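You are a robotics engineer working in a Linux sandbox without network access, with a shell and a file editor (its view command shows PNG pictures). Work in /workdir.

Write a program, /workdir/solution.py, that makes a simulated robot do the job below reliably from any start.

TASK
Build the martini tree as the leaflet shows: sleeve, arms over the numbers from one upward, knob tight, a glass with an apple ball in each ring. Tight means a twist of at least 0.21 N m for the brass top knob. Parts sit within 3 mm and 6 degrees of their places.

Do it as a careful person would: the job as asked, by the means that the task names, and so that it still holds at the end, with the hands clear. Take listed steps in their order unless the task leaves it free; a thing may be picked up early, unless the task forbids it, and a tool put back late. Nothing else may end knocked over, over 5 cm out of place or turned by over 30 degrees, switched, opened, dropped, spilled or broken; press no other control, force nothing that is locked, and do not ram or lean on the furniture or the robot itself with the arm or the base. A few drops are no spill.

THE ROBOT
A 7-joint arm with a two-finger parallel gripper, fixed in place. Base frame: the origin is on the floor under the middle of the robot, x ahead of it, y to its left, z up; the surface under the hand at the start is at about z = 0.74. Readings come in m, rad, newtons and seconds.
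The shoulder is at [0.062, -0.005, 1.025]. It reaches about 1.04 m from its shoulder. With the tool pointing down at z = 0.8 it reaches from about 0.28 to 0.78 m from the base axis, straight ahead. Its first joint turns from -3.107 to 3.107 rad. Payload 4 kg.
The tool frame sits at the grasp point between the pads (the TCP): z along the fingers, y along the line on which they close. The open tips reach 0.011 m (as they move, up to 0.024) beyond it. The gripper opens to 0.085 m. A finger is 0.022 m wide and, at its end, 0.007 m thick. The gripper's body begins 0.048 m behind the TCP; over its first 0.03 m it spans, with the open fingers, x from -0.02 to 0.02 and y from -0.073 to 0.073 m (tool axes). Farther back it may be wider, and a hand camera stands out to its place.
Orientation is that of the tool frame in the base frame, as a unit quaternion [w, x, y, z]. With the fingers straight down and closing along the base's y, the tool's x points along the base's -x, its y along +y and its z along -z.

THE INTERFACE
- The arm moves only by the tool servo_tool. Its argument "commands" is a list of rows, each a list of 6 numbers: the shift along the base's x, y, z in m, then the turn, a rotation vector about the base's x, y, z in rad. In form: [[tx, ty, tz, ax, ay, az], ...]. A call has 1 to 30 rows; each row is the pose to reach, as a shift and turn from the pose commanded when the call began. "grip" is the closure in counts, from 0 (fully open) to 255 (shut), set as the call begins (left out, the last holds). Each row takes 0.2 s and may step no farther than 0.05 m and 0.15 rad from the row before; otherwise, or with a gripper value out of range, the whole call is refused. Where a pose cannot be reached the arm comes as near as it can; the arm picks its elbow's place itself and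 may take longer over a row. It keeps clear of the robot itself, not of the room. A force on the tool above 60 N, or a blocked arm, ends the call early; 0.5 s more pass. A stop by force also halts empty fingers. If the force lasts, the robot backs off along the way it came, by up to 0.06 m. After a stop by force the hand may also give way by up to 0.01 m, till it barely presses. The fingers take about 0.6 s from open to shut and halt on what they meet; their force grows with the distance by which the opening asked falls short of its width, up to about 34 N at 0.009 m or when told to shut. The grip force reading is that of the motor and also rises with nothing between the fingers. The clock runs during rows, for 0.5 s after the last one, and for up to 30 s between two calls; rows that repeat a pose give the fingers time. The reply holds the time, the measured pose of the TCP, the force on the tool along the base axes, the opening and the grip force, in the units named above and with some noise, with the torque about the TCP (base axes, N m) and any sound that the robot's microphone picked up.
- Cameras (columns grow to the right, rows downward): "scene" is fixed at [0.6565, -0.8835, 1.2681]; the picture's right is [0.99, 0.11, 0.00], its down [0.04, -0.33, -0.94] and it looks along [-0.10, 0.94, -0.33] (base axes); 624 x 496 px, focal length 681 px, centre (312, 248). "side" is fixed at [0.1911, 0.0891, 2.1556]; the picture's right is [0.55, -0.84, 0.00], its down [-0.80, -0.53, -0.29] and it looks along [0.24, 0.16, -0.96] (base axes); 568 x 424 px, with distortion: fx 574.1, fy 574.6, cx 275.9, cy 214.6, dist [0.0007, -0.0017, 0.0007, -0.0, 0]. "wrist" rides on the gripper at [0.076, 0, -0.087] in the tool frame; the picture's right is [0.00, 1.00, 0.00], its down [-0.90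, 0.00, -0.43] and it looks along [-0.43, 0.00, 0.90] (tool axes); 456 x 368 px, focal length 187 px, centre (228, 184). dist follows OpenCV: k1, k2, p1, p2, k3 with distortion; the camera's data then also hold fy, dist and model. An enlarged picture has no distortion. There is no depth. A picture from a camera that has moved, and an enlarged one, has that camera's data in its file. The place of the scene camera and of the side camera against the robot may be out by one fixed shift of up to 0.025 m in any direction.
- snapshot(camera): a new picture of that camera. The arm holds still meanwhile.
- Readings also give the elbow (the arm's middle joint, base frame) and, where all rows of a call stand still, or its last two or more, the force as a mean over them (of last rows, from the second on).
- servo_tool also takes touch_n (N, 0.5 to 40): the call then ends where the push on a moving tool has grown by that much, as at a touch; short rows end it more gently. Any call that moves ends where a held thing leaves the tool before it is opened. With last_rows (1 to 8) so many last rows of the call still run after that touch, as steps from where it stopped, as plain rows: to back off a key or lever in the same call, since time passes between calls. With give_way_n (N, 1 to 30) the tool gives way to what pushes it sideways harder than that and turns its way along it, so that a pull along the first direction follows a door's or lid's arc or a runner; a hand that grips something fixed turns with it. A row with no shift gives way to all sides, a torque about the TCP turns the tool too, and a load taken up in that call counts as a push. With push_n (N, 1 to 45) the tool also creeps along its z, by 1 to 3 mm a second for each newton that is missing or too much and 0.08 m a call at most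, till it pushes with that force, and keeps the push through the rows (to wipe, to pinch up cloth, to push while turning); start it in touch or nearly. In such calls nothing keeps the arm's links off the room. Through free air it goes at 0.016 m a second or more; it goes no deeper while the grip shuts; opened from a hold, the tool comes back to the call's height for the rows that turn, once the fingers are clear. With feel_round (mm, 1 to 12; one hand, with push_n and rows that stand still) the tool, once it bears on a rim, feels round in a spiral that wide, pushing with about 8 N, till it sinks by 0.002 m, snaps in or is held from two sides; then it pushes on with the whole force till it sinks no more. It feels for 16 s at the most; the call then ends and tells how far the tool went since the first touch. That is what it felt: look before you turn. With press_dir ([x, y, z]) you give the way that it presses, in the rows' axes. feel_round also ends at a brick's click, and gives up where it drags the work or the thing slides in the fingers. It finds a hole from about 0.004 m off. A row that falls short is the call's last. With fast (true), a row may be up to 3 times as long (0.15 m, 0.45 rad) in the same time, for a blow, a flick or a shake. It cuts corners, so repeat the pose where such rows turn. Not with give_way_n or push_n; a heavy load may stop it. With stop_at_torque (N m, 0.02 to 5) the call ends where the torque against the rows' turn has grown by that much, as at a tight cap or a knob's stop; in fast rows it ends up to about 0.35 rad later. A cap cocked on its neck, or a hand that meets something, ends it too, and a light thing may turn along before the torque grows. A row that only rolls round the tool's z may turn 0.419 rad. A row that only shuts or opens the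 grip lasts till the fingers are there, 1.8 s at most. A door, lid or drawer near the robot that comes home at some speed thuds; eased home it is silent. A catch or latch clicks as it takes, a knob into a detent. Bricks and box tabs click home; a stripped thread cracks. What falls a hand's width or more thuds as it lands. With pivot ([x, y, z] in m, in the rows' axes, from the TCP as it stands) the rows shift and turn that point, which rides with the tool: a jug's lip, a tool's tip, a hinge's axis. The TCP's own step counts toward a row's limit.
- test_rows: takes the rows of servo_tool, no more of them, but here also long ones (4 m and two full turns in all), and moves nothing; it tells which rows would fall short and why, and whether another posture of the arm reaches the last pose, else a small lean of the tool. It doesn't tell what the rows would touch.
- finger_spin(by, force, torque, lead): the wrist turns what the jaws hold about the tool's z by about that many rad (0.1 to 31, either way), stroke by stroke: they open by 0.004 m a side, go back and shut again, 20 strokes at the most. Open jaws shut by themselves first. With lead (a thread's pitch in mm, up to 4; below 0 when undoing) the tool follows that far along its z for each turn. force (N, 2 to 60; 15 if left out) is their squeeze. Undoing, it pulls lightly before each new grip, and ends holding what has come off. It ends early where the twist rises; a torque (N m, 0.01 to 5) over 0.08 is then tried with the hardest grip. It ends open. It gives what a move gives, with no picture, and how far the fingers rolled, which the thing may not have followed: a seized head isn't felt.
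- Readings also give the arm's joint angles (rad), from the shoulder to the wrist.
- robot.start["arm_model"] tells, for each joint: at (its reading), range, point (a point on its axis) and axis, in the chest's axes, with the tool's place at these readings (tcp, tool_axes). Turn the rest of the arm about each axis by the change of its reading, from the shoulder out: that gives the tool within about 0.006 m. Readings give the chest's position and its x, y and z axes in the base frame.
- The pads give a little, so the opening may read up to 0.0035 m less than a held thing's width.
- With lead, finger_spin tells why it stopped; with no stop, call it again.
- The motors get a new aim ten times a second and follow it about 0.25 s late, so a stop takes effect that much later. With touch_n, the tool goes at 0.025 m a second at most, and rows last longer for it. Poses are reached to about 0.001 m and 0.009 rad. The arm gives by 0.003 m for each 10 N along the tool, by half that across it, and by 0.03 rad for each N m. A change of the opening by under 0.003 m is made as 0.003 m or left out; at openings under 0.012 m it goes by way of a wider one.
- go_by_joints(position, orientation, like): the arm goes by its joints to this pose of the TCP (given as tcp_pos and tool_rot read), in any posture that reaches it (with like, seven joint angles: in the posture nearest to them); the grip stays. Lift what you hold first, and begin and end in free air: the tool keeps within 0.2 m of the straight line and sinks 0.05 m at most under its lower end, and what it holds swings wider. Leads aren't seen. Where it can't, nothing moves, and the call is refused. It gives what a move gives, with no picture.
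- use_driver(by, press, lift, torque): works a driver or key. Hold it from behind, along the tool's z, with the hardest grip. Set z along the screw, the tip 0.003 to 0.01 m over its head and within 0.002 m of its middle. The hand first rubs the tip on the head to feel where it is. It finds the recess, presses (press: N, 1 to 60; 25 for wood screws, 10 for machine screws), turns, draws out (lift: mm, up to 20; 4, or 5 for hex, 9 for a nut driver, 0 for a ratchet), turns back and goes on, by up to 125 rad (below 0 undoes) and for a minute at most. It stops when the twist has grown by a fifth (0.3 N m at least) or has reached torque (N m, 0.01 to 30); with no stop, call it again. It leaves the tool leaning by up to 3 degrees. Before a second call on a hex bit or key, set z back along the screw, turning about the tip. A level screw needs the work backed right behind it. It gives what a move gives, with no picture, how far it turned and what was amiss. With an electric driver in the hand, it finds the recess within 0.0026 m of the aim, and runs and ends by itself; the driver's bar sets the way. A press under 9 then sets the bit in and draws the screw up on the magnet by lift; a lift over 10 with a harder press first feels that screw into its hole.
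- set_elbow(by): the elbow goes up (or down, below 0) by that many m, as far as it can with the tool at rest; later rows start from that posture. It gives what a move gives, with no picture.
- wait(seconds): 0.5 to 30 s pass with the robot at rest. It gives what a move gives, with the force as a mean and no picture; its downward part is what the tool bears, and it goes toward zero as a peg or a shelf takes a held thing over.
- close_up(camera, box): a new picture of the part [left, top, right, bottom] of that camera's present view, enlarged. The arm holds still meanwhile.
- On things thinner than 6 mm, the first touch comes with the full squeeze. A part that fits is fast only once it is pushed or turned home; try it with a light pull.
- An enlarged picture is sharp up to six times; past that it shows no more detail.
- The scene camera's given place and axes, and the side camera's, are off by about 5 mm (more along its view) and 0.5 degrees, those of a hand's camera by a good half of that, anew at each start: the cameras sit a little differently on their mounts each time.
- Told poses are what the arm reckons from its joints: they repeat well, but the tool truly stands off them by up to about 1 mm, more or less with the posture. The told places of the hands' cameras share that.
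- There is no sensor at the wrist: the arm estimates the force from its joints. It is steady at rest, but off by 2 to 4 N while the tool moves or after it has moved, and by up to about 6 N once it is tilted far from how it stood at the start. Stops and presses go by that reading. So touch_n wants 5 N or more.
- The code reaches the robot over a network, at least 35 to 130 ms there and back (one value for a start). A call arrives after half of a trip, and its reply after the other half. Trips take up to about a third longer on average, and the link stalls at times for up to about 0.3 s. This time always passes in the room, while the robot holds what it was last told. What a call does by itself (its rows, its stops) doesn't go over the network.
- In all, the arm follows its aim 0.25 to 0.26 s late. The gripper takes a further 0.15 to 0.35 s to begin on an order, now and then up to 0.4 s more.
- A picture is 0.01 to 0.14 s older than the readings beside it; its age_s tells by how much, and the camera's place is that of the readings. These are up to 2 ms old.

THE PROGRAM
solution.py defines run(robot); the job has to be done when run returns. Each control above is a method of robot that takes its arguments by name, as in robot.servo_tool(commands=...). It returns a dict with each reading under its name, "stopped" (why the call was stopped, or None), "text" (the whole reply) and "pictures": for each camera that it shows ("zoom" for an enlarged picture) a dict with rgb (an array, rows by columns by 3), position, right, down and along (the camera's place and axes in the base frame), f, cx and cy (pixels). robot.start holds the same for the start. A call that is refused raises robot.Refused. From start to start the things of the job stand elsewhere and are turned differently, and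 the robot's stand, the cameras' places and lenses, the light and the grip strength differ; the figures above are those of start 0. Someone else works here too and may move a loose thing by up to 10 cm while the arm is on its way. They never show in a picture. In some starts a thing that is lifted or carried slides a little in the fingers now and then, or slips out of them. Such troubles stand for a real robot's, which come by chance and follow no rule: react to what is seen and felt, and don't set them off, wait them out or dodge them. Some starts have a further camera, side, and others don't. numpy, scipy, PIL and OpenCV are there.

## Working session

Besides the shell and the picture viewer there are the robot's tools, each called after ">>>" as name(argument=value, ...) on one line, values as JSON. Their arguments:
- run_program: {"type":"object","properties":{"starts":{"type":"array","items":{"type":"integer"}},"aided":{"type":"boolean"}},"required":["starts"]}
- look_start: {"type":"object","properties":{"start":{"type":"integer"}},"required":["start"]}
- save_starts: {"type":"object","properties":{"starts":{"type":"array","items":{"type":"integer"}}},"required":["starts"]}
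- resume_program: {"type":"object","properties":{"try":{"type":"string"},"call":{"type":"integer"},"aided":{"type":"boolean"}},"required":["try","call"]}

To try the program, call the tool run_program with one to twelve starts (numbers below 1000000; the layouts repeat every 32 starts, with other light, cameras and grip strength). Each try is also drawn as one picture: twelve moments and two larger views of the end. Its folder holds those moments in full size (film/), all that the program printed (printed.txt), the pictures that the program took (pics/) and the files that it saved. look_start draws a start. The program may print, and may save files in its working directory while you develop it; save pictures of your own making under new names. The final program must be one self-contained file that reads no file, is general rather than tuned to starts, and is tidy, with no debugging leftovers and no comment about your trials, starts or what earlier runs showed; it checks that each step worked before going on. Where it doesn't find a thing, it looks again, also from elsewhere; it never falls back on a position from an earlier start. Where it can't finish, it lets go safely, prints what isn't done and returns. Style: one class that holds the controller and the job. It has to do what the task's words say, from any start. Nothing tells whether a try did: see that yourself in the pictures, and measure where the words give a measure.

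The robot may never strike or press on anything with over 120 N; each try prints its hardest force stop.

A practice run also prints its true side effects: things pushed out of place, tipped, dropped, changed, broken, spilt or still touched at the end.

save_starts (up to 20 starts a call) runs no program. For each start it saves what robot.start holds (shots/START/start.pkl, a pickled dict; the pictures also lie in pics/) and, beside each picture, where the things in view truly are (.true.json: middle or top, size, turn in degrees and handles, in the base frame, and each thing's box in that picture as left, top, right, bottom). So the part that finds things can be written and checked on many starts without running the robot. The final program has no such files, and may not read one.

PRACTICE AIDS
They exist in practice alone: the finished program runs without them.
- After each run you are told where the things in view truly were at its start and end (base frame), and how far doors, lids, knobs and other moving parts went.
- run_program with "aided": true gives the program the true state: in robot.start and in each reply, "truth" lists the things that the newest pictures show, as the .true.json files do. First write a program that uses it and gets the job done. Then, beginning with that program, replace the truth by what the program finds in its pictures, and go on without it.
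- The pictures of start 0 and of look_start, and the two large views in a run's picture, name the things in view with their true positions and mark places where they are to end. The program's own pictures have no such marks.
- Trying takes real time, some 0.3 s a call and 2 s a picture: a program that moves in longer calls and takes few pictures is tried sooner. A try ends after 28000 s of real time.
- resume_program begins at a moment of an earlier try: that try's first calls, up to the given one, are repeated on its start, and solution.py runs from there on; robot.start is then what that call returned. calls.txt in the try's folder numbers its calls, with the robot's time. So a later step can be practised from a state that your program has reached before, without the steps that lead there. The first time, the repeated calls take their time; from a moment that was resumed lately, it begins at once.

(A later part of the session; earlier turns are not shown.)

```bash
cd /workdir/dev; cat p1_head.py
```

```text
"""Builds the martini tree: sleeve, five arms, knob, five glasses and five apple balls.

Everything is found with the hand camera by fitting the parts' outlines to its pictures.  Grips and
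routes are planned against what was seen, and every step is looked at before the next one begins.
Lengths are in metres, poses are 4 x 4 matrices in the base frame.
"""
from contextlib import suppress
from functools import lru_cache, partial
from itertools import combinations, islice, product
from types import SimpleNamespace as Record

import cv2
import numpy as np
from numpy.linalg import inv, norm
from scipy.optimize import linear_sum_assignment
from scipy.spatial import ConvexHull, cKDTree
from scipy.spatial.transform import Rotation

DEG = np.pi / 180
UP = np.array([0.0, 0.0, 1.0])

# The room and the kit.  A part's origin is the middle of its underside (a ball's is its centre).
TABLE, BOARD = 0.740, 0.008
DISC, SHOULDER, ROD_TOP, ROD_FLAT, BORE_FLAT = 0.0145, 0.2205, 0.237, 0.0069, 0.00723
SLEEVE, HUB, HUB_RADIUS = 0.070, 0.028, 0.014
RING_AT, RING_INNER, RING_OUTER, RING_TOP, BAR = 0.085, 0.0205, 0.0245, 0.008, 0.0045
RIM, RIM_RADIUS, GLASS_WAIST, BALL, BALL_SEAT = 0.085, 0.028, 0.073, 0.011, 0.0635
PITCH_MM, TIGHT = 1.25, 0.21
KIT = {"sleeve": 1, "arm": 5, "knob": 1, "glass": 5, "ball": 5}
PROFILES = {  # (radius, height) of the turned shapes
    "base": [(0.0746, 0), (0.0745, DISC - 0.0005)],
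    "sleeve": [(HUB_RADIUS, 0), (HUB_RADIUS, SLEEVE)],
    "arm": [(HUB_RADIUS, 0), (HUB_RADIUS, HUB)],
    "knob": [(0.012, 0), (0.012, 0.013), (0.015, 0.016), (0.015, 0.028), (0.007, 0.0335), (0, 0.035)],
    "glass": [(0.019, 0), (0.019, 0.002), (0.005, 0.005), (0.003, 0.009), (0.003, 0.045), (RIM_RADIUS, RIM)],
    "ball": [(BALL * np.cos(a), BALL * np.sin(a)) for a in np.linspace(-np.pi / 2, np.pi / 2, 9)],
}
DIGITS = (".###.. ####.. ..##.. ..##.. ..##.. ..##.. ..##.. ######", ".####. ##..## ....## ...##. ..##.. .##... ##.... ######",
          ".####. ##..## ....## ..###. ....## ....## ##..## .####.", "...##. ..###. ..###. .#.##. ##.##. ###### ...##. ...##.",
          "###### ##.... ##.... #####. ....## ....## ##..## .####.")
MIDDLE = {"base": (0, 0, DISC), "sleeve": (0, 0, SLEEVE / 2), "arm": (0.0475, 0, 0.008),
          "knob": (0, 0, 0.018), "glass": (0, 0, 0.05), "ball": (0, 0, 0)}


class Mishap(Exception):
    """A step did not go as planned; it is worth another try."""


# ---------------------------------------------------------------------------------------- geometry

def pose(origin=(0, 0, 0), axes=None):
    result = np.eye(4)
    result[:3, 3] = origin
    if axes is not None:
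        result[:3, :3] = axes
    return result


def turn(axis, angle):
    """Pose or poses turned about the axis "x", "y" or "z"."""
    i, j = {"x": (1, 2), "y": (2, 0), "z": (0, 1)}[axis]
    result = np.zeros(np.shape(angle) + (4, 4)) + np.eye(4)
    result[..., i, i] = result[..., j, j] = np.cos(angle)
    result[..., j, i] = np.sin(angle)
    result[..., i, j] = -np.sin(angle)
    return result


def shifted(start, shift=(0, 0, 0), twist=(0, 0, 0), about=None):
    """The pose after a shift and a turn about a point (its origin unless given), in base axes."""
    about = start[:3, 3] if about is None else about
    return pose(about + shift, cv2.Rodrigues(np.array(twist, float))[0]) @ pose(-about) @ start


def difference(start, end):
    """Shift and rotation vector that lead from one pose to the other."""
    return np.r_[end[:3, 3] - start[:3, 3], Rotation.from_matrix(end[:3, :3] @ start[:3, :3].T).as_rotvec()]


def carry(frame, points):
    return np.asarray(points) @ frame[:3, :3].T + frame[:3, 3]


def unit(vectors):
    return vectors / (norm(vectors, axis=-1, keepdims=True) + 1e-12)


def heading(angle):
    return np.stack([np.cos(angle), np.sin(angle), np.zeros_like(angle)], -1)


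# ------------------------------------------------------------------------------------------ shapes

def circle(radius, height, x=0.0, gap=0.0):
    """Points and tangents, side by side, round a level circle."""
    angles = np.linspace(gap, 2 * np.pi - gap, int(np.clip(radius * 3500, 16, 120)), endpoint=False)
    return np.c_[radius * heading(angles) + (x, 0, height), heading(angles + np.pi / 2)]


def line(start, end, step=0.0018):
    start, end = np.array(start, float), np.array(end, float)
    count = int(np.clip(norm(end - start) / step, 2, 40))
    share = (np.arange(count)[:, None] + 0.75) / (count + 0.5)
    return np.c_[start + share * (end - start), np.tile(unit(end - start), (count, 1))]


def corners(flat, height):
    """Corners of the pentagon that has a flat towards x."""
    return heading((36 + 72 * np.arange(5)) * DEG) * flat / np.cos(36 * DEG) + height * UP


def pentagon(flat, height):
    points = corners(flat, height)
    return np.vstack([line(points[i - 1], points[i], 0.0012) for i in range(5)])


def flanks(profile, eye):
    """The lines along which the eye grazes a turned shape."""
    lines = [np.zeros((0, 6))]
    for (r0, z0), (r1, z1) in zip(profile, profile[1:]):
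        cosine = (r0 + (r1 - r0) / (z1 - z0) * (eye[2] - z0)) / (norm(eye[:2]) + 1e-9)
        if abs(cosine) < 0.95 and z1 - z0 > 0.0025:
            for side in (-1, 1):
                out = heading(np.arctan2(eye[1], eye[0]) + side * np.arccos(cosine))
                lines.append(line(r0 * out + z0 * UP, r1 * out + z1 * UP))
    return np.vstack(lines)


def solid(kind, points, skin=0.0002):
    """Whether points in a part's frame lie in it, deeper than the skin."""
    x, y, z = np.moveaxis(points, -1, 0)
    radii, heights = np.transpose(PROFILES[kind])
    radius = np.hypot(x, y)
    inside = (radius < np.interp(z, heights, radii) - skin) & (z > heights[0] + skin) & (z < heights[-1] - skin)
    if kind == "arm":
        ring = np.hypot(x - RING_AT, y)
        flat = (abs(y) < BAR - skin) & (x > 0) & (x < RING_AT - RING_INNER - skin)
        flat |= (ring > RING_INNER + skin) & (ring < RING_OUTER - skin)
        inside |= flat & (z > skin) & (z < RING_TOP - skin)
    if kind == "base":
        across = radius * np.cos((np.arctan2(y, x) + 36 * DEG) % (72 * DEG) - 36 * DEG)
        inside |= (z > 0) & np.where(z < SHOULDER - skin, across < ROD_FLAT - skin,
                                     (radius < 0.004 - skin) & (z < ROD_TOP - 0.001))
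    return inside


def outline(kind, eye):
    """Points and tangents on the edges of a part that an eye at this place in its frame sees."""
    profile = PROFILES[kind]
    if kind == "ball":
        facing = Rotation.align_vectors(eye, UP)[0].as_matrix()
        rim = circle(BALL * np.sqrt(1 - (BALL / norm(eye)) ** 2), BALL ** 2 / norm(eye))
        return np.c_[rim[:, :3] @ facing.T, rim[:, 3:] @ facing.T]
    if kind == "glass":
        rims = [circle(RIM_RADIUS, RIM), circle(0.0264, RIM)[::2], circle(0.019, 0.001)[::2]]
        return np.vstack(rims + [flanks(profile[3:], eye)])
    edges = [flanks(profile, eye)] + [circle(*corner) for corner in profile[:4]]
    if kind in ("sleeve", "arm"):
        edges += [pentagon(BORE_FLAT, height) for _, height in profile]
    if kind == "knob":
        edges.append(circle(0.0043, 0))
    if kind == "arm":
        for height in (0, RING_TOP):
            edges += [circle(radius, height, RING_AT, 0.3)[::2] for radius in (RING_INNER, RING_OUTER)]
            edges += [line((0.015, y, height), (0.06, y, height)) for y in (-BAR, BAR)]
    if kind == "base":
        edges += [pentagon(ROD_FLAT, SHOULDER), circle(0.003, ROD_TOP)]
        edges += [line(top - 0.06 * UP, top, 0.003) for top in corners(ROD_FLAT, SHOULDER)]
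        for angle in 72 * DEG * np.arange(5):
            marks = carry(turn("z", angle), [(x, y, DISC) for y in (-0.00095, 0.00095) for x in (0.0193, 0.0407)])
            edges += [line(*marks[:2]), line(*marks[2:])]
    edges = np.vstack(edges)
    steps = np.r_[np.linspace(0.0006, 0.03, 24), np.linspace(0.036, 0.24 if kind == "base" else 0.08, 16)]
    rays = edges[:, None, :3] + steps[:, None] * unit(eye - edges[:, :3])[:, None]
    return edges[~solid(kind, rays).any(1)]


@lru_cache(maxsize=None)
def sketch(kind, x, y, z):
    """A fixed number of outline points for an eye in the rounded direction x, y, z."""
    edges = outline(kind, 0.45 * unit(np.array([x, y, z + 0.01])) + MIDDLE[kind])
    return edges[np.linspace(0, len(edges) - 1, 64).astype(int)]


@lru_cache(maxsize=None)
def cloud(kind):
    """Points on the surface of a part, for the planning of moves."""
    profile = np.array(PROFILES[kind])
    if kind == "base":
        profile = np.r_[profile, [(0.0085, DISC), (0.0085, SHOULDER), (0.004, SHOULDER), (0.004, ROD_TOP)]]
    if kind in ("sleeve", "arm"):
        profile = np.r_[profile, [(0.008, profile[-1, 1])]]
    length = np.r_[0, np.cumsum(norm(np.diff(profile, axis=0), axis=1))]
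    along = np.union1d(length, np.arange(0, length[-1], 0.006))
    points = [circle(*(np.interp(s, length, column) for column in profile.T))[::3, :3] for s in along]
    if kind == "arm":
        for height in (0, RING_TOP):
            points.append(circle(RING_OUTER, height, RING_AT)[::2, :3])
            points += [line((0.012, y, height), (0.062, y, height), 0.003)[:, :3] for y in (-BAR, BAR)]
    return np.vstack(points)


# -------------------------------------------------------------------------------- the hand and arm

OPEN = 0.085
POINT_DOWN = turn("y", np.pi)
SHOULDER_AT, LINKS = np.array([0.06, 0.0, 1.025]), (0.4208, 0.3144, 0.3095)
JOINT_LIMITS = np.array([3.054, 2.199, 3.054, 2.53, 3.054, 2.042, 3.054])
SWIVELS = np.array([0, -15, 15, -30, 30, -50, 50] * 2) * DEG


def fingertip(opening):
    """How far the fingers reach beyond the TCP."""
    return np.sqrt(0.0571 ** 2 - (opening / 2 - 0.0055) ** 2) - 0.0326


def hand_blocks(opening):
    """The hand as rows of x0, x1, y0, y1, z0, z1 and corner radius, in the tool frame with y mirrored."""
    y, tip = opening / 2, fingertip(opening)
    return np.array([
        (-0.011, 0.011, y, y + 0.008, tip - 0.038, tip, 0),                    # pad
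        (-0.009, 0.009, y, y + 0.014, tip - 0.040, tip - 0.012, 0),            # back of the finger
        (-0.0195, 0.0195, y + 0.001, y + 0.016, tip - 0.058, tip - 0.040, 0),  # inner knuckle
        (-0.015, 0.015, y + 0.012, y + 0.033, tip - 0.060, tip - 0.038, 0),    # outer knuckle
        (-0.02, 0.02, -0.01, min(y + 0.047, 0.075), -0.100, -0.048, 0),        # palm and links
        (-0.0375, 0.0375, -0.0375, 0.0375, -0.250, -0.088, 0.0375),            # housing
        (-0.048, 0.048, -0.048, 0.048, -0.360, -0.250, 0.048),                 # wrist
        (-0.053, -0.029, -0.016, 0.016, -0.123, -0.085, 0),                    # connector box
        (0.060, 0.096, -0.016, 0.016, -0.122, -0.089, 0),                      # camera
        (0.030, 0.070, -0.010, 0.010, -0.140, -0.108, 0),                      # its bracket
        (0.030, 0.075, -0.047, 0.047, -0.170, -0.142, 0),                      # the arm's sensor head
    ])


def pad_edges(opening):
    """The edges of the two pads that the hand camera sees against the background."""
    tip, edges = fingertip(opening), []
    for side in (-1, 1):
        y = side * (opening / 2 + 0.00012)
        edges += [line((-0.011, y, tip - 0.034), (-0.011, y, tip - 0.008), 0.0007),
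                  line((-0.005, y, tip), (0.005, y, tip), 0.0005),
                  line((0.0087, y + side * 0.002, tip), (0.0087, y + side * 0.005, tip), 0.0003)]
    return np.vstack(edges)


def hand_distance(points, opening):
    """Distance to the hand of points given in the tool frame."""
    blocks = hand_blocks(opening)
    low, high, rounding = blocks[:, 0:6:2], blocks[:, 1:6:2], blocks[:, 6]
    mirrored = np.c_[points[:, 0], abs(points[:, 1]), points[:, 2]][:, None]
    x, y, z = np.moveaxis(np.maximum(low - mirrored, mirrored - high), -1, 0)
    across = np.hypot(np.maximum(x + rounding, 0), np.maximum(y + rounding, 0)) - rounding
    return np.hypot(np.maximum(across, 0), np.maximum(z, 0)).min(1)


def behind_hand(eye, points, opening, margin):
    """Whether the fingers or the palm hide these points from the eye; all in the tool frame."""
    blocks = hand_blocks(opening)[:5]
    low, high = blocks[:, 0:6:2] - margin, blocks[:, 1:6:2] + margin
    hidden = np.zeros(len(points), bool)
    for mirror in ((1, 1, 1), (1, -1, 1)):
        rays = ((points - eye) * mirror + 1e-9)[:, None]
        first, second = (low - eye * mirror) / rays, (high - eye * mirror) / rays
        enters, leaves = np.minimum(first, second).max(2), np.maximum(first, second).min(2)
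        hidden |= ((enters < leaves) & (enters < 1) & (leaves > 0)).any(1)
    return hidden


def forward(joints):
    """Elbow, wrist centre and tool pose for joint angles."""
    q = np.moveaxis(np.asarray(joints), -1, 0)
    elbow = pose(SHOULDER_AT) @ turn("z", q[0]) @ turn("y", q[1]) @ pose(LINKS[0] * UP)
    wrist = elbow @ turn("z", -q[2]) @ turn("y", q[3]) @ pose(LINKS[1] * UP)
    tool = wrist @ turn("z", -q[4]) @ turn("y", q[5]) @ turn("z", np.pi - q[6]) @ pose(LINKS[2] * UP)
    return elbow[..., :3, 3], wrist[..., :3, 3], tool


def inverse(tools):
    """Joint angles for tool poses: one set for each swivel of the elbow and each flip of the wrist."""
    tools = np.asarray(tools)[..., None, :, :]
    upper, lower, hand = LINKS
    wrist = tools[..., :3, 3] - hand * tools[..., :3, 2] - SHOULDER_AT
    span, out = np.clip(norm(wrist, axis=-1, keepdims=True), 0.15, upper + lower - 1e-5), unit(wrist)
    up = unit(UP - out * out[..., 2:])
    along = (span ** 2 + upper ** 2 - lower ** 2) / (2 * span)
    bulge = np.cos(SWIVELS)[:, None] * up + np.sin(SWIVELS)[:, None] * np.cross(out, up)
    elbow = along * out + np.sqrt(upper ** 2 - along ** 2) * bulge
    q1, q2 = np.arctan2(elbow[..., 1], elbow[..., 0]), np.arccos(np.clip(elbow[..., 2] / upper, -1, 1))
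    axes = turn("z", q1) @ turn("y", q2)
    forearm = np.einsum("...ji,...j->...i", axes[..., :3, :3], unit(span * out - elbow))
    q3, q4 = -np.arctan2(forearm[..., 1], forearm[..., 0]), np.arccos(np.clip(forearm[..., 2], -1, 1))
    rest = np.swapaxes(axes @ turn("z", -q3) @ turn("y", q4), -1, -2) @ tools @ turn("z", np.pi)
    flip = np.repeat([1, -1], len(SWIVELS) // 2)
    q5 = -np.arctan2(flip * rest[..., 1, 2], flip * rest[..., 0, 2])
    q7 = -np.arctan2(flip * rest[..., 2, 1], -flip * rest[..., 2, 0])
    return np.stack([q1, q2, q3, q4, q5, flip * np.arccos(np.clip(rest[..., 2, 2], -1, 1)), q7], -1)


def mast_distance(joints):
    """How far the middle line of the arm keeps from the robot's own mast and the head on it."""
    elbow, wrist, tool = forward(joints)
    points = np.concatenate([np.linspace(SHOULDER_AT, elbow, 4), np.linspace(elbow, wrist, 4)[1:],
                             np.linspace(wrist, tool[..., :3, 3], 4)[1:]])
    mast = norm(points[..., :2] - (-0.06, 0.18), axis=-1) - 0.03
    head = norm(np.maximum(abs(points - (-0.04, 0.18, 1.515)) - (0.11, 0.10, 0.045), 0), axis=-1)
    return np.minimum(mast, head).min(0)


def postures(paths, current):
    """For each path of tool poses: the best joint angles along it and their cost (inf: out of reach)."""
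    q = inverse(paths)
    room = JOINT_LIMITS - abs(q)
    room[..., 1] = np.minimum(room[..., 1], q[..., 1] + 0.05)
    room[..., 2] = 2.0 - abs(q[..., 2])
    room[..., 3] = np.minimum(room[..., 3], q[..., 3] - 0.1)
    room[..., 5] = np.minimum(room[..., 5], abs(q[..., 5]) - 0.1)
    room = room.min(1)
    cost = 0.6 * abs(SWIVELS) + 3 * np.maximum(0.45 - room, 0).sum(-1) + 0.06 * abs(q[:, 0] - current).sum(-1)
    cost += 0.4 * (q[:, 0, :, 5] < 0) + 0.3 * abs(q[:, 0, :, 2])
    from_mast = mast_distance(q).min(1)
    cost += 30 * np.maximum(0.11 - from_mast, 0)
    cost[(room.min(-1) < 0.12) | (from_mast < 0.065) | (abs(np.diff(q, axis=1)) > 1.2).any((1, 3))] = np.inf
    best, index = cost.argmin(1), np.arange(len(q))
    return q[index, :, best], cost[index, best]


# ---------------------------------------------------------------------------------------- pictures

MARGIN = 100  # blank pixels round the edge planes


def project(view, points):
    """Column and row of points in a view."""
    local = (points - view.camera[:3, 3]) @ view.camera[:3, :3]
    return view.focal * local[..., :2] / np.maximum(local[..., 2:], 1e-3) + view.centre


def in_sight(view, points, border=3, margin=0.001):
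    """Whether points are in the picture and not behind the hand."""
    pixels = project(view, points)
    seen = ((pixels > border) & (pixels < np.array(view.image.shape[1::-1]) - 1 - border)).all(1)
    local = inv(view.tool)
    seen[seen] = ~behind_hand(carry(local, view.camera[:3, 3]), carry(local, points[seen]), view.opening, margin)
    return seen


def sample(image, pixels):
    """Interpolated values of an image at an array of columns and rows."""
    flat = pixels.reshape(len(pixels), -1, 2).astype(np.float32)
    values = cv2.remap(image, flat[..., 0], flat[..., 1], cv2.INTER_LINEAR, borderMode=cv2.BORDER_REPLICATE)
    return values.reshape(pixels.shape[:-1] + image.shape[2:])
```

```bash
cd /workdir/dev; cat p2_see.py
```

```text
def edge_field(image):
    """The colour gradient with its angle doubled, so that it has no sign, and the level of its noise."""
    smooth = cv2.GaussianBlur(image, (0, 0), 0.7)
    dx, dy = (cv2.Sobel(smooth, cv2.CV_32F, *order, scale=0.125) for order in ((1, 0), (0, 1)))
    field = np.dstack([(dx * dx - dy * dy).sum(2), 2 * (dx * dy).sum(2)])
    strength = np.sqrt(norm(field, axis=2, keepdims=True)) + 1e-6
    return field / strength, 1.0 + 3 * float(np.percentile(strength[::3, ::3], 30))


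def edge_planes(view):
    """At half size, for each of eight directions: how much more of an edge is near than for the others."""
    strength = norm(view.edges, axis=2) + 1e-6
    clear = strength ** 2 / (strength ** 2 + view.noise ** 2)
    planes = []
    for angle in np.arange(8) * np.pi / 4:
        aligned = np.maximum(view.edges @ np.float32([np.cos(angle), np.sin(angle)]) / strength, 0) ** 2
        near = cv2.dilate(cv2.blur(clear * aligned, (3, 3)), np.ones((3, 3)))
        planes.append(cv2.GaussianBlur(near, (0, 0), 1.0)[::2, ::2])
    planes = 100 * (planes - np.mean(planes, 0))
    return np.pad(planes.astype(np.int8), ((0, 0), (MARGIN, MARGIN), (MARGIN, MARGIN)))


def normals_of(view, edges):
    """Pixels and normals in a view of points with tangents."""
    pixels = project(view, edges[..., :3])
    return pixels, unit(project(view, edges[..., :3] + 1e-4 * edges[..., 3:]) - pixels)[..., ::-1] * (-1, 1)


def nearest_edges(view, pixels, normals, reach):
    """The offset along each normal to the most likely edge within reach, and how clear that edge is."""
    step = max(0.5, reach / 12)
    offsets = step * np.arange(-np.ceil(reach / step) - 1, np.ceil(reach / step) + 2)
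    along = np.array([-1.2, 0, 1.2])[:, None] * (normals[:, None, ::-1] * (-1, 1))
    grid = pixels[:, None, None] + offsets[:, None, None] * normals[:, None, None] + along[:, None]
    doubled = np.c_[normals[:, 0] ** 2 - normals[:, 1] ** 2, 2 * normals[:, 0] * normals[:, 1]]
    field = sample(view.edges, grid).mean(2)
    slope = np.maximum(np.einsum("ijk,ik->ij", field, doubled), 0) ** 3 / ((field ** 2).sum(2) + 1e-6)
    before, here, after = slope[:, :-2], slope[:, 1:-1], slope[:, 2:]
    weight = np.sqrt(here) * (here >= before) * (here > after) * np.exp(-(offsets[1:-1] / reach) ** 2)
    best = np.arange(len(pixels)), weight.argmax(1)
    between = 0.5 * (before - after)[best] / np.minimum((before - 2 * here + after)[best], -1e-6)
    strength = here[best] * (weight[best] > 0)
    return offsets[1:-1][best[1]] + step * between.clip(-1, 1), strength ** 2 / (strength ** 2 + view.noise ** 2)


def placed(frame, edges):
    return np.concatenate([carry(frame, edges[..., :3]), edges[..., 3:] @ frame[:3, :3].T], -1)


def visible_outline(view, kind, frame, others=()):
    """The edges of a part that a view shows, in the part's frame."""
    eye = view.camera[:3, 3]
    if not in_sight(view, carry(frame, cloud(kind)[::12])).any():
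        return np.zeros((0, 6))
    edges = outline(kind, carry(inv(frame), eye))
    edges = edges[in_sight(view, carry(frame, edges[:, :3]))]
    for other in others:
        if other.kind != "glass":
            ends = carry(inv(other.pose) @ frame, edges[:, :3])
            rays = unit(carry(inv(other.pose), eye) - ends)
            near = norm(np.cross(MIDDLE[other.kind] - ends, rays), axis=1) < (0.23 if other.kind == "base" else 0.07)
            rays = ends[near, None] + np.arange(0.002, 0.2, 0.003)[:, None] * rays[near, None]
            near[near] = solid(other.kind, rays, -0.0003).any(1)
            edges = edges[~near]
    return edges


def adjust(sights, spread, reaches):
    """The unknowns, each within its spread, that lay outlines on the edges in pictures, and how well they do.

    A sight is a view, outline points, a function of the unknowns that gives the pose of the outline, and
    the play: how far the arm's own error may have moved that one view.  The score is the share of the
    outlines that shows as an edge, less what chance would give.
    """
    sights = [sight for sight in sights if len(sight[1]) > 3]
    count = len(spread)
    spread = np.r_[spread, np.repeat([sight[3] + 1e-7 for sight in sights], 2)]
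    unknowns = np.zeros(len(spread))

    def drawn(number):
        view, edges, frame_of, _ = sights[number]
        edges = placed(frame_of(unknowns[:count]), edges)
        pixels, normals = normals_of(view, edges)
        per_metre = view.focal / norm(edges[:, :3].mean(0) - view.camera[:3, 3])
        return pixels, pixels + per_metre * unknowns[count + 2 * number:][:2], normals, per_metre

    for reach in reaches if sights else ():
        rows, offsets, weights, scales = [], [], [], []
        for number, (view, edges, frame_of, _) in enumerate(sights):
            plain, pixels, normals, per_metre = drawn(number)
            offset, clear = nearest_edges(view, pixels, normals, max(1.5, reach * per_metre))
            moved = [project(view, carry(frame_of(near), edges[:, :3])) for near in unknowns[:count] + 1e-5 * np.eye(count)]
            rows.append(np.c_[((moved - plain) * normals).sum(2).T / 1e-5,
                              np.kron(np.eye(len(sights))[number], per_metre * normals)])
            offsets.append(offset)
            weights.append(clear)
            scales.append(np.full(len(edges), max(0.45, reach * per_metre / 4)))
        rows, offsets, weights, scales = map(np.concatenate, (rows, offsets, weights, scales))
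        step = np.zeros(len(spread))
        for widen in (3, 2, 1, 1):
            robust = 0.15 * weights / (scales ** 2 + ((offsets - rows @ step) / widen) ** 2)
            step = np.linalg.solve(rows.T @ (robust[:, None] * rows) + np.diag(spread ** -2.0),
                                   rows.T @ (robust * offsets) - unknowns * spread ** -2.0)
        unknowns += step
    shown = [np.zeros(10)]
    for number, sight in enumerate(sights):
        _, pixels, normals, per_metre = drawn(number)
        along, across = (nearest_edges(sight[0], pixels, way, max(1.5, 0.0005 * per_metre))[1]
                         for way in (normals, normals[:, ::-1] * (-1, 1)))
        shown.append(along - across)
    return unknowns[:count], np.concatenate(shown).mean()


def fit(kind, frame, views, spread, reaches=(0.004, 0.003, 0.002, 0.001), others=()):
    """The pose of a part, near the given one, whose outline suits the views best, and its score."""
    def frame_of(start, unknowns):
        return shifted(start, unknowns[:3], unknowns[3:], carry(start, MIDDLE[kind]))

    play = 0.0004 * any(norm(view.tool - views[0].tool) > 0.05 for view in views)
    for stage in (reaches, (min(reaches) + 2 * play, min(reaches), 0.0005)):
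        sights = [(view, visible_outline(view, kind, frame, others), partial(frame_of, frame), play) for view in views]
        unknowns, score = adjust(sights, np.array(spread), stage)
        frame = frame_of(frame, unknowns)
    return frame, score


def resting_poses(kind, unusual=False):
    """The ways in which a part can lie on level ground, with its middle over the origin."""
    ways = {"base": [(0, 0, 1)], "ball": [(0, 0, 1)], "arm": [(0, 0, 72)], "sleeve": [(0, 0, 1), (0, 90, 36)],
            "knob": [(0, 0, 1), (0, 90, 24)], "glass": [(0, 0, 1), (0, 84, 60)]}[kind]
    if unusual:
        ways += {"arm": [(0, 12, 60), (0, -12, 60), (15, 0, 60), (-15, 0, 60), (180, 11, 60), (90, -7, 60), (-90, -7, 60)],
                 "glass": [(0, 180, 1), (0, 78, 60), (0, 90, 60)], "knob": [(0, 75, 24), (0, 105, 24)]}.get(kind, [])
    poses = []
    for roll, pitch, count in ways:
        lying = turn("y", pitch * DEG) @ turn("x", roll * DEG) @ pose(-np.array(MIDDLE[kind]))
        lying[2, 3] -= carry(lying, cloud(kind))[:, 2].min()
        poses.extend(turn("z", 2 * np.pi * np.arange(count) / count) @ lying)
    return np.array(poses)


def scan(kind, rests, spots, views):
    """For each spot on the ground, the resting pose in which the part suits the views best, and how well."""
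    scores, counts = np.zeros((len(spots), len(rests))), np.full(len(spots), 0.3)
    _, patches = np.unique(np.c_[np.floor(spots[:, :2] / 0.042), spots[:, 2]], axis=0, return_inverse=True)
    lift = np.median(rests[:, 2] @ np.r_[MIDDLE[kind], 1]) * UP
    for view in views:
        seen = in_sight(view, spots + lift, border=15, margin=0.004)
        planes = view.planes = edge_planes(view) if view.planes is None else view.planes
        strides = np.array([1, planes.shape[2], planes[0].size])
        for patch in np.unique(patches[seen]):
            members = np.flatnonzero(seen & (patches == patch))
            centre = spots[members].mean(0)
            looks = np.rint(4 * unit(view.camera[:3, 3] - centre - lift) @ rests[:, :3, :3]).astype(int)
            edges = np.array([sketch(kind, *look) for look in looks.tolist()])
            edges = (edges.reshape(len(rests), -1, 3) @ np.swapaxes(rests[:, :3, :3], 1, 2)).reshape(edges.shape)
            edges[..., :3] += rests[:, None, :3, 3] + centre
            pixels, normals = normals_of(view, edges)
            offsets = np.rint((pixels - project(view, centre + lift)) / 2).clip(1 - MARGIN, MARGIN - 1)
            directions = np.rint(np.arctan2(normals[..., 1], normals[..., 0]) * 8 / np.pi) % 8
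            steps = (np.dstack([offsets, directions]) @ strides).astype(np.int32)
            starts = ((np.rint(project(view, spots[members] + lift) / 2) + MARGIN) @ strides[:2]).astype(np.int32)
            scores[members] += planes.take(steps.T[:, :, None] + starts).sum(0, dtype=np.int16).T / (100 * len(steps.T))
            counts[members] += 1
    return scores.argmax(1), scores.max(1) / counts


def grid(centre, half, step, height=TABLE):
    """Rows and columns of points in a level square."""
    across = np.arange(-half, half, step)
    return np.dstack(np.broadcast_arrays(centre[0] + across[None], centre[1] + across[:, None], height))


def colours(views, points):
    """The median colour of points over the views that show them; nan where none does."""
    flat = points.reshape(-1, 3)
    layers = np.full((len(views),) + flat.shape, np.nan, np.float32)
    for layer, view in zip(layers, views):
        seen = in_sight(view, flat, margin=0.003)
        layer[seen] = sample(view.image, project(view, points)).reshape(-1, 3)[seen]
    return np.ma.median(np.ma.masked_invalid(layers), 0).filled(np.nan).reshape(points.shape)


def dark_disc(view):
    """The pose of the base, but for fifths of a turn, from a disc darker than all around it; or None."""
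    points = grid(view.camera[:3, 3], 0.7, 0.004, TABLE + DISC)
    light = np.log(colours([view], points).mean(2) + 10)
    contrasts = []
    for x, y, _ in heading(np.arange(24) * 15 * DEG):
        inner, outer = (np.roll(light, (-round(y * cells), -round(x * cells)), (0, 1)) for cells in (17, 22))
        contrasts.append(np.nan_to_num(outer - inner, nan=-0.3).clip(-0.3, 0.5))
    contrast = cv2.GaussianBlur(np.mean(contrasts, 0), (0, 0), 1) * (norm(points[..., :2], axis=2) > 0.25)
    if contrast.max() < 0.33:
        return None
    centre = points.reshape(-1, 3)[contrast.argmax()]
    angles = np.arange(180) * 2 * DEG
    marks = colours([view], centre + np.linspace(0.025, 0.06, 12)[:, None, None] * heading(angles)).mean(2)
    return pose(centre - DISC * UP) @ turn("z", np.angle(np.nansum(marks * np.exp(5j * angles))) / 5)


def calibrate(base, base_views, hand_views):
    """The pose of the base and the error of the camera's told place that suit views of base and fingers."""
    def seen_from(view, frame, unknowns):
        return view.camera @ inv(view.told @ shifted(error, unknowns[6:9], unknowns[9:])) @ frame

    def base_from(view, unknowns):
        return seen_from(view, shifted(base, unknowns[:3], unknowns[3:6]), unknowns)

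    error = np.eye(4)
    spread = np.array([0.01, 0.01, 0.0006, 0.0003, 0.0003, 0.1] + [0.004] * 3 + [0.006] * 3)
    for views, reaches in (([], (0.012, 0.008, 0.006, 0.004, 0.002, 0.001)), (hand_views, (0.004, 0.003, 0.003, 0.002)),
                           (hand_views, (0.003, 0.002, 0.001, 0.0005, 0.0005))):
        sights = [(view, visible_outline(view, "base", base), partial(base_from, view), 0.0005) for view in base_views]
        sights += [(view, pad_edges(view.opening), partial(seen_from, view, view.tool), 0) for view in views]
        found, score = adjust(sights, spread, reaches)
        base, error = shifted(base, found[:3], found[3:6]), shifted(error, found[6:9], found[9:])
        for view in base_views + hand_views:
            view.camera = view.told @ error
    return base, error, score


def read_numbers(base, views):
    """The angles in the base's frame at which the numbers one to five stand, and how sure that is."""
    def standard(patch):
        patch = cv2.GaussianBlur(np.nan_to_num(patch, nan=np.nanmedian(patch)), (0, 0), 1.5)
        return unit((patch - patch.mean()).ravel())

    digits = [standard(np.pad(cv2.resize(np.float32([[mark == "#" for mark in row] for row in digit.split()]), (30, 44)),
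                              ((4, 4), (7, 7)))) for digit in DIGITS]
    square = np.dstack(np.broadcast_arrays(-np.arange(-25.5, 26)[:, None], -np.arange(-21.5, 22), 0)) * 0.0005
    angles, readings = 72 * DEG * np.arange(5), []
    for upward in 36 * DEG * np.arange(10):
        squares = np.vstack([carry(base @ pose(0.056 * heading(angle) + DISC * UP) @ turn("z", upward), square)
                             for angle in angles])
        patches = [standard(patch) for patch in np.split(colours(views, squares).mean(2), 5)]
        likeness = np.array(digits) @ np.array(patches).T
        numbers, places = linear_sum_assignment(likeness, maximize=True)
        readings.append((likeness[numbers, places].mean(), angles[places]))
    return max(readings, key=lambda reading: reading[0])[::-1]


def chroma(colour, grey):
    """How much redder than green and how much yellower than blue a colour is, compared with a grey."""
    red, green, blue = np.moveaxis(np.log((colour + 4) / (grey + 4)), -1, 0)
    return red - green, green - blue


def table_grey(views, base):
    """The colour of the table round the base."""
    around = colours(views, carry(base, np.linspace(0.08, 0.095, 4)[:, None, None] * heading(np.arange(90) * 4 * DEG)))
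    return np.nanmedian(around.reshape(-1, 3), axis=0)


def find_boards(views, base):
    """The two wooden boards next to the base."""
    points = grid(base[:3, 3], 0.6, 0.003, TABLE + BOARD)
    redder, yellower = chroma(colours(views, points), table_grey(views, base))
    wood = ((redder > -0.02) & (yellower > 0.3)).astype(np.uint8)
    wood = cv2.morphologyEx(cv2.morphologyEx(wood, cv2.MORPH_CLOSE, np.ones((5, 5))), cv2.MORPH_OPEN,
                            cv2.getStructuringElement(cv2.MORPH_ELLIPSE, (31, 31)))
    boards = []
    for contour in cv2.findContours(wood, cv2.RETR_EXTERNAL, cv2.CHAIN_APPROX_SIMPLE)[0]:
        centre, size, angle = cv2.minAreaRect(points[contour[:, 0, 1], contour[:, 0, 0], :2].astype(np.float32))
        if 0.1 < min(size) < 0.3 and 0.2 < max(size) < 0.5:
            frame = pose([*centre, TABLE]) @ turn("z", (angle + 90 * (size[0] < size[1])) * DEG)
            boards.append(Record(pose=frame, half=np.sort(size)[::-1] / 2 + 0.002))
    return sorted(boards, key=lambda board: norm(board.pose[:3, 3] - base[:3, 3]))[:2]


def matched_points(views):
    """Points in space where features of two views match and their rays meet."""
    sift, matcher, features, found = cv2.SIFT_create(2500), cv2.BFMatcher(), [], [np.zeros((0, 3))]
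    for view in views:
        keys, looks = sift.detectAndCompute(view.image.mean(2).clip(0, 255).astype(np.uint8), None)
        if len(keys) > 2:
            rays = np.c_[(np.array([key.pt for key in keys]) - view.centre) / view.focal, np.ones(len(keys))]
            features.append((view.camera[:3, 3], unit(rays @ view.camera[:3, :3].T), looks))
    for (eye, rays, looks), (other_eye, other_rays, other_looks) in combinations(features, 2):
        pairs = [(best.queryIdx, best.trainIdx) for best, second in matcher.knnMatch(looks, other_looks, k=2)
                 if best.distance < 0.8 * second.distance]
        if pairs:
            first, second = rays[[pair[0] for pair in pairs]], other_rays[[pair[1] for pair in pairs]]
            across = np.cross(first, second)
            depth = (np.cross(other_eye - eye, second) * across).sum(1) / ((across ** 2).sum(1) + 1e-9)
            good = (abs(unit(across) @ (other_eye - eye)) < 0.002) & (norm(across, axis=1) > 0.15) & (depth > 0.1)
            found.append(eye + depth[good, None] * first[good])
    return np.vstack(found)


def find_leaflets(views, random):
    """Points that cover the leaning leaflets and close off the room behind them."""
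    points = matched_points(views)
    points = points[(points[:, 2] > TABLE + 0.02) & (points[:, 2] < TABLE + 0.4)]
    covers = []
    while len(points) > 25:
        picks = points[random.integers(len(points), size=(1500, 3))]
        normals = unit(np.cross(picks[:, 1] - picks[:, 0], picks[:, 2] - picks[:, 0]))
        near = abs(normals @ points.T - (normals * picks[:, 0]).sum(1)[:, None]) < 0.003
        near &= (norm(points - picks.mean(1)[:, None], axis=2) < 0.35) & (abs(abs(normals[:, 2:]) - 0.5) < 0.35)
        sheet = points[near[near.sum(1).argmax()]]
        points = points[~near[near.sum(1).argmax()]]
        sheet = sheet[cKDTree(sheet).query(sheet, 6)[0][:, -1] < 0.04]
        if len(sheet) < 25:
            break
        centre = sheet.mean(0)
        _, spreads, axes = np.linalg.svd(sheet - centre, full_matrices=False)
        if spreads[1] < 0.025 * np.sqrt(len(sheet)):
            continue
        sideways = unit(np.cross(axes[2], UP))
        upward = np.cross(sideways, axes[2])
        left, right = np.sort((sheet - centre) @ sideways)[[0, -1]]
        top = max(((sheet - centre) @ upward).max() + 0.03, (TABLE + 0.28 - centre[2]) / upward[2])
        lengths = np.arange((TABLE - centre[2]) / upward[2], top, 0.008)
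        face = centre + np.arange(left - 0.028, right + 0.032, 0.008)[:, None, None] * sideways + lengths[:, None] * upward
        rim = np.vstack([face[0], face[-1], face[:, -1]])[::2]
        covers.append(np.vstack([*face, *np.linspace(rim, rim * (1, 1, 0) + TABLE * UP, 14)]))
    return covers
```

```bash
cd /workdir/dev; cat p3_move.py; cat lib.py; cat collect.py; cat data.py
```

```text
class MartiniTreeBuilder:
    """The controller and the job."""

    def __init__(self, robot):
        self.robot = robot
        self.read(robot.start)
        self.lens = robot.start["pictures"]["wrist"]
        self.told_mount = inv(self.tool) @ self.told_camera(self.lens)
        self.mount_error = np.eye(4)
        self.base = None
        self.things = []
        self.held = None
        self.boards = []
        self.fixtures = np.zeros((0, 3))
        self.floor = TABLE + 0.3  # all below counts as taken until the table has been surveyed
        self.random = np.random.default_rng(0)

    # ------------------------------------------------------------------------------------- moving

    def read(self, reply):
        """Takes over the readings of a reply and tells why the call was stopped, if it was."""
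        self.reply = reply
        self.tool = pose(reply["tcp_pos"], Rotation.from_quat(np.roll(reply["tool_rot"], -1)).as_matrix())
        self.joints = np.array(reply["joint angles"])
        self.opening = reply["gripper_width"]
        return reply["stopped"]

    def slide(self, target, step=0.02, rest=1, **options):
        """Moves the tool straight to a pose."""
        change = difference(self.tool, target)
        count = int(np.clip(np.ceil(max(norm(change[:3]) / step, norm(change[3:]) / 0.08)), 1, 30 - rest))
        shares = np.r_[np.arange(1, count + 1) / count, np.ones(rest)]
        return self.read(self.robot.servo_tool(commands=np.outer(shares, change).tolist(), **options))

    def set_opening(self, width):
        counts = int(np.clip(round((0.0851 - width) / 0.000333), 0, 255))
        self.read(self.robot.servo_tool(commands=[[0.0] * 6], grip=counts))

    def obstacles(self, *ignored):
        """A search tree over the points of all that is known to stand about."""
        things = [thing for thing in [self.base] + self.things
                  if thing and thing is not self.held and not any(thing is other for other in ignored)]
        points = [carry(thing.pose, cloud(thing.kind)) for thing in things]
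        return cKDTree(np.vstack(points + [self.fixtures, SHOULDER_AT]))

    def ground(self, points):
        """Height of the table or the board under points."""
        heights = np.full(len(points), TABLE)
        for board in self.boards:
            heights[(abs(carry(inv(board.pose), points)[:, :2]) < board.half).all(1)] = TABLE + BOARD
        return heights

    def clearance(self, tools, opening, obstacles, load=None, enough=0.04):
        """The least distance from the hand, and from a load given in its frame, to the surroundings."""
        blocks = hand_blocks(opening)
        extremes = np.array([(x, side * y, z) for block in blocks for x, y, z, side in
                             product(block[0:2], block[3:4], block[4:6], (-1, 1))])
        low, high = extremes.min(0) - enough, extremes.max(0) + enough
        least = enough
        for tool in tools:
            outermost = carry(tool, extremes)
            least = min(least, (outermost[:, 2] - np.maximum(self.floor, self.ground(outermost))).min())
            points = carry(inv(tool), obstacles.data)
            points = points[((points > low) & (points < high)).all(1)]
            if len(points):
                least = min(least, hand_distance(points, opening).min())
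            if load is not None:
                points = carry(tool, load)
                least = min(least, obstacles.query(points, distance_upper_bound=enough)[0].min(),
                            (points[:, 2] - self.ground(points)).min())
            if least <= 0:
                break
        return least

    def arm_is_clear(self, joints, obstacles):
        """Whether the forearm keeps away from the surroundings."""
        elbow, wrist, _ = forward(joints)
        points = np.linspace(elbow, wrist, 6).reshape(-1, 3)
        return (points[:, 2].min() > TABLE + 0.075
                and obstacles.query(points, distance_upper_bound=0.08)[0].min() > 0.075)

    def travel(self, tool, joints):
        """Takes the arm to a tool pose and posture by joint moves that keep clear of everything."""
        obstacles = self.obstacles()
        for attempt in range(3):
            route = next(islice(self.free_routes(self.joints, joints, obstacles), attempt, None), None)
            if route is None:
                break
            try:
                for q, target in zip(route[1:], list(forward(route)[2][1:-1]) + [tool]):
                    orientation = np.roll(Rotation.from_matrix(target[:3, :3]).as_quat(), 1)
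                    if self.read(self.robot.go_by_joints(position=target[:3, 3].tolist(),
                                                         orientation=orientation.tolist(), like=q.tolist())):
                        raise Mishap(f"a move was stopped: {self.reply['stopped']}")
                return
            except self.robot.Refused:
                continue
        raise Mishap("found no free route")

    def free_routes(self, start, goal, obstacles):
        """Those routes on which the arm, the hand and its load touch nothing."""
        load = carry(self.held.grip, cloud(self.held.kind)) if self.held else None
        ends = forward([start, goal])[2]
        margins = [0.8 * self.clearance([end], self.opening, obstacles, load) for end in ends]
        from_mast = min(0.062, mast_distance([start, goal]).min() - 0.005)

        def free(first, second):
            q = np.linspace(first, second, 3 + int((abs(second - first) @ [8, 8, 6, 6, 4, 4, 2]) * 4))
            tools = forward(q)[2]
            places = tools[:, :3, 3]
            off_line = norm(places - np.linspace(places[0], places[-1], len(q)), axis=1).max()
            if off_line > 0.17 or places[:, 2].min() < min(places[[0, -1], 2]) - 0.04:
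                return False
            needed = np.min([margin + 0.25 * norm(places - end[:3, 3], axis=1)
                             for margin, end in zip(margins, ends)], 0).clip(None, 0.03)
            return mast_distance(q).min() > from_mast and self.arm_is_clear(q, obstacles) and all(
                self.clearance([tools[i]], self.opening, obstacles, load) >= needed[i]
                for i in np.argsort(places[:, 2]))

        return (route for route in self.routes(start, goal) if all(map(free, route, route[1:])))

    def routes(self, start, goal):
        """Lists of postures from start to goal, the simple and low ones first."""
        def raised(q, height):
            wrist = forward(q)[1] + height * UP - SHOULDER_AT
            wrist *= min(1, 0.71 / norm(wrist))
            tool = shifted(forward(q)[2], wrist + SHOULDER_AT - forward(q)[1])
            options = inverse(tool).clip(0.1 - JOINT_LIMITS, JOINT_LIMITS - 0.1)
            return options[abs(options - q).sum(1).argmin()]

        yield [start, goal]
        for height in (0.0, 0.06, 0.12, 0.2, 0.3):
            yield [start, raised((start + goal) / 2, height), goal]
            if height:
                first, last = raised(start, height), raised(goal, height)
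                yield [start, first, goal]
                yield [start, last, goal]
                yield [start, first, last, goal]
                yield [start, first, raised((first + last) / 2, 0.03), last, goal]
        for _ in range(40):
            first, last = (raised(q, self.random.uniform(0.03, 0.3)) for q in (start, goal))
            between = np.linspace(first, last, 4)[1:3] + self.random.normal(0, 0.2, (2, 7))
            yield [start, first, *(raised(q, 0.05) for q in between), last, goal]

    # ------------------------------------------------------------------------------------ looking

    @staticmethod
    def told_camera(picture):
        axes = np.column_stack([picture["right"], picture["down"], picture["along"]])
        return pose(picture["position"], Rotation.from_matrix(axes).as_matrix())

    def make_view(self, picture):
        image = picture["rgb"].astype(np.float32)
        told = self.told_camera(picture)
        return Record(image=image, told=told, camera=told @ self.mount_error, focal=picture["f"],
                      centre=np.array([picture["cx"], picture["cy"]]) - 0.5, tool=self.tool, opening=self.opening)

    def enlarge(self, box):
        return self.robot.close_up(camera="wrist", box=[int(round(edge)) for edge in box])["pictures"]["zoom"]

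    def close_up(self, points, border=0.01):
        """An enlarged view that holds these points and a border round them."""
        size = np.array(self.lens["rgb"].shape[1::-1])
        eye = Record(camera=self.tool @ self.told_mount @ self.mount_error, focal=self.lens["f"], centre=size / 2)
        pixels = project(eye, points).clip(0, size)
        border = border * eye.focal / norm(points - eye.camera[:3, 3], axis=1).min()
        extent = size * np.clip(((np.ptp(pixels, axis=0) + 2 * border) / size).max(), 1 / 6, 1)
        corner = ((pixels.min(0) + pixels.max(0) - extent) / 2).clip(0, size - extent)
        return self.make_view(self.enlarge(np.r_[corner, corner + extent]))

    def panorama(self, zoom=3):
        """One large view, put together from enlarged pictures of all that the fingers leave free."""
        height, width = self.lens["rgb"].shape[:2]
        rows = int(np.ceil(0.6 * zoom))
        image = np.zeros((rows * height - zoom, zoom * width, 3), np.uint8)
        whole = {"f": zoom * self.lens["f"], "cx": zoom * self.lens["cx"], "cy": zoom * self.lens["cy"]}
        for column, row in product(range(zoom), range(rows)):
            tile = self.enlarge(np.array([column, row, column + 1, row + 1]) * [width, height, width, height] / zoom)
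            scale = whole["f"] / tile["f"]
            warp = np.array([[scale, 0, whole["cx"] - 0.5 - scale * (tile["cx"] - 0.5)],
                             [0, scale, whole["cy"] - 0.5 - scale * (tile["cy"] - 0.5)]])
            part = cv2.warpAffine(tile["rgb"], warp, image.shape[1::-1], flags=cv2.INTER_CUBIC,
                                  borderMode=cv2.BORDER_REPLICATE)
            image[row * height:, column * width:] = part[row * height:, column * width:]
        return self.make_view({**tile, **whole, "rgb": image})

    def go_to_see(self, point, offset, across=None):
        """Aims the camera at a point from about this offset, its rows running along `across` if given."""
        inward = unit((SHOULDER_AT - point) * (1, 1, 0))
        tools, costs = [], []
        pulls = (-0.45, -0.3, -0.15, 0, 0.15, 0.3, 0.5, 0.75, 1)
        for pull, scale, roll in product(pulls, (0.85, 1, 1.2, 1.5), np.arange(12) * 30 * DEG):
            eye = point + scale * norm(offset) * unit(unit(offset) + pull * inward)
            ray = unit(point - eye)
            right = unit(np.cross(np.cross(ray, heading(roll)), ray))
            camera = pose(eye, np.column_stack([right, np.cross(ray, right), ray])) @ turn("x", -18 * DEG)
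            tools.append(camera @ inv(self.told_mount))
            costs.append(4 * abs(pull) + 4 * abs(scale - 1) + (0 if across is None else 3 - 3 * (right @ across) ** 2))
        joints, effort = postures(np.array(tools)[:, None], self.joints)
        obstacles = self.obstacles()
        usable = (i for i in np.argsort(effort + costs) if np.isfinite(effort[i])
                  and self.clearance([tools[i]], self.opening, obstacles) > 0.025
                  and self.arm_is_clear(joints[i], obstacles))
        for i in islice(usable, 6):
            with suppress(Mishap):
                return self.travel(tools[i], joints[i, 0])
        raise Mishap("found no place to look from")
# exec this: loads the program pieces and the dataset helpers
import sys,time,glob,os
sys.path.insert(0,'/workdir/dev')
def source(): return ''.join(open(f).read() for f in sorted(glob.glob('/workdir/dev/p[0-9]_*.py')))
open('/workdir/dev/tree.py','w').write(source())
exec(compile(source(),'/workdir/dev/tree.py','exec'))
import data; from data import STARTS,bgr; from mont import mont; from truths import things as true_things
np.set_printoptions(precision=3,suppress=True,linewidth=170)
def load(s,name,err=np.eye(4)):
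    v=data.load(s,name)
    if name[:4] in('surv','over'):
        im=v.image; H,W=368,456
        for r in range(2):
            for c in range(im.shape[1]//W):
                t=im[r*H:(r+1)*H,c*W:(c+1)*W]
                if c: t*=np.median((im[r*H:(r+1)*H,c*W-1]+1)/(t[:,0]+1))
                elif r: t*=np.median((im[r*H-1,c*W:(c+1)*W]+1)/(t[0]+1))
    v.edges,v.noise=edge_field(v.image); v.planes=None; v.camera=v.told@err
    return v
def true_pose(t):
    k={'martini tree base':'base','long brass sleeve':'sleeve','brass tree arm':'arm','tasting glass':'glass','apple ball':'ball'}[t['name']]
    return k,np.array(t['centre'])
def draw(v,things,scale=1):
    im=cv2.resize(bgr(v),None,fx=scale,fy=scale,interpolation=cv2.INTER_CUBIC)
    for t in things:
        e=visible_outline(v,t.kind,t.pose)
        for u in project(v,carry(t.pose,e[:,:3])): cv2.circle(im,(int(((u[0]+.5)*scale-.5)*8),int(((u[1]+.5)*scale-.5)*8)),6,(0,0,255),-1,cv2.LINE_AA,3)
        if len(e) and hasattr(t,'score'):
            u=project(v,carry(t.pose,MIDDLE[t.kind]))*scale; cv2.putText(im,f'{t.kind[0]}{t.score:.2f}',(int(u[0])+10,int(u[1])-15),0,0.5,(255,0,0),1)
    return im
import sys,pickle,time
src=open('/workdir/dev/p1_head.py').read()+open('/workdir/dev/p3_move.py').read()
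exec(compile(src,'tree','exec'))
def dump(v,name):
    d=dict(vars(v)); d['image']=cv2.imencode('.png',v.image.astype(np.uint8))[1]; pickle.dump(d,open(name+'.pkl','wb'))
def run(robot):
    t0=time.time()
    b=MartiniTreeBuilder(robot); T=robot.start['truth']
    b.slide(shifted(b.tool,(0,0,max(0,1.12-b.tool[2,3]))))
    for i,az in enumerate((-25,25,75)):
        h=heading(np.array(az*DEG))
        b.go_to_see(0.58*h+TABLE*UP,-0.04*h+0.52*UP,np.cross(UP,h)); dump(b.panorama(2),f'over{i}')
    base=np.array([t['centre'] for t in T if 'base' in t['name']][0])*(1,1,0)+TABLE*UP
    A=np.median([t['centre'] for t in T if 'arm' in t['name']],0); G=np.mean([t['centre'] for t in T if 'ball' in t['name'] or 'glass' in t['name']],0)
    u=unit((A-G)*(1,1,0)); n=np.cross(u,UP); n*=np.sign(n@base)
    k=0
    for s,d,back in [(0.33,0,0.2),(0,0,0.2),(-0.33,0.02,0.2),(-0.40,0.08,0.03),(-0.15,0.05,0.03),(0.15,0.02,0.03),(0.38,0.02,0.03)]:
        b.go_to_see(base+s*u+d*n,-back*n+0.46*UP,u); dump(b.panorama(3),f'surv{k}'); k+=1
    pts=carry(pose(base),cloud('base'))
    for i,a in enumerate((-100,0,100)):
        h=carry(turn('z',a*DEG),-n)
        b.go_to_see(base+0.05*UP,0.12*h+0.4*UP,np.cross(UP,h)); b.read(robot.wait(seconds=0.5)); dump(b.close_up(pts),f'cal{i}')
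        if i==1:
            for j,w in enumerate((0.085,0.056,0.028)):
                if j: b.set_opening(w)
                y=b.opening/2; tip=fingertip(b.opening)
                for side in ((-1,1) if j<2 else (0,)):
                    P=[(x,yy,z) for x in (-.011,.011) for z in (tip,tip-.038) for yy in ((side*y,) if side else (-y,y))]
                    dump(b.close_up(carry(b.tool,P),0.006),f'fin{j}_{side+1}')
            b.set_opening(0.085)
    print(round(time.time()-t0))
import pickle,glob,cv2,numpy as np
from types import SimpleNamespace as Record
STARTS=[3,20,12,9,25,27,17,5,0,14,24]
def folder(s): return sorted(d for d in glob.glob(f'/workdir/runs/0[01][089]_start{s}') if glob.glob(d+'/cal2.pkl'))[-1]
def load(s,name):
    d=pickle.load(open(f'{folder(s)}/{name}.pkl','rb')); d['image']=cv2.imdecode(d['image'],1).astype(np.float32); return Record(**d)
def bgr(v): return np.ascontiguousarray(v.image[:,:,::-1].clip(0,255).astype(np.uint8))
```

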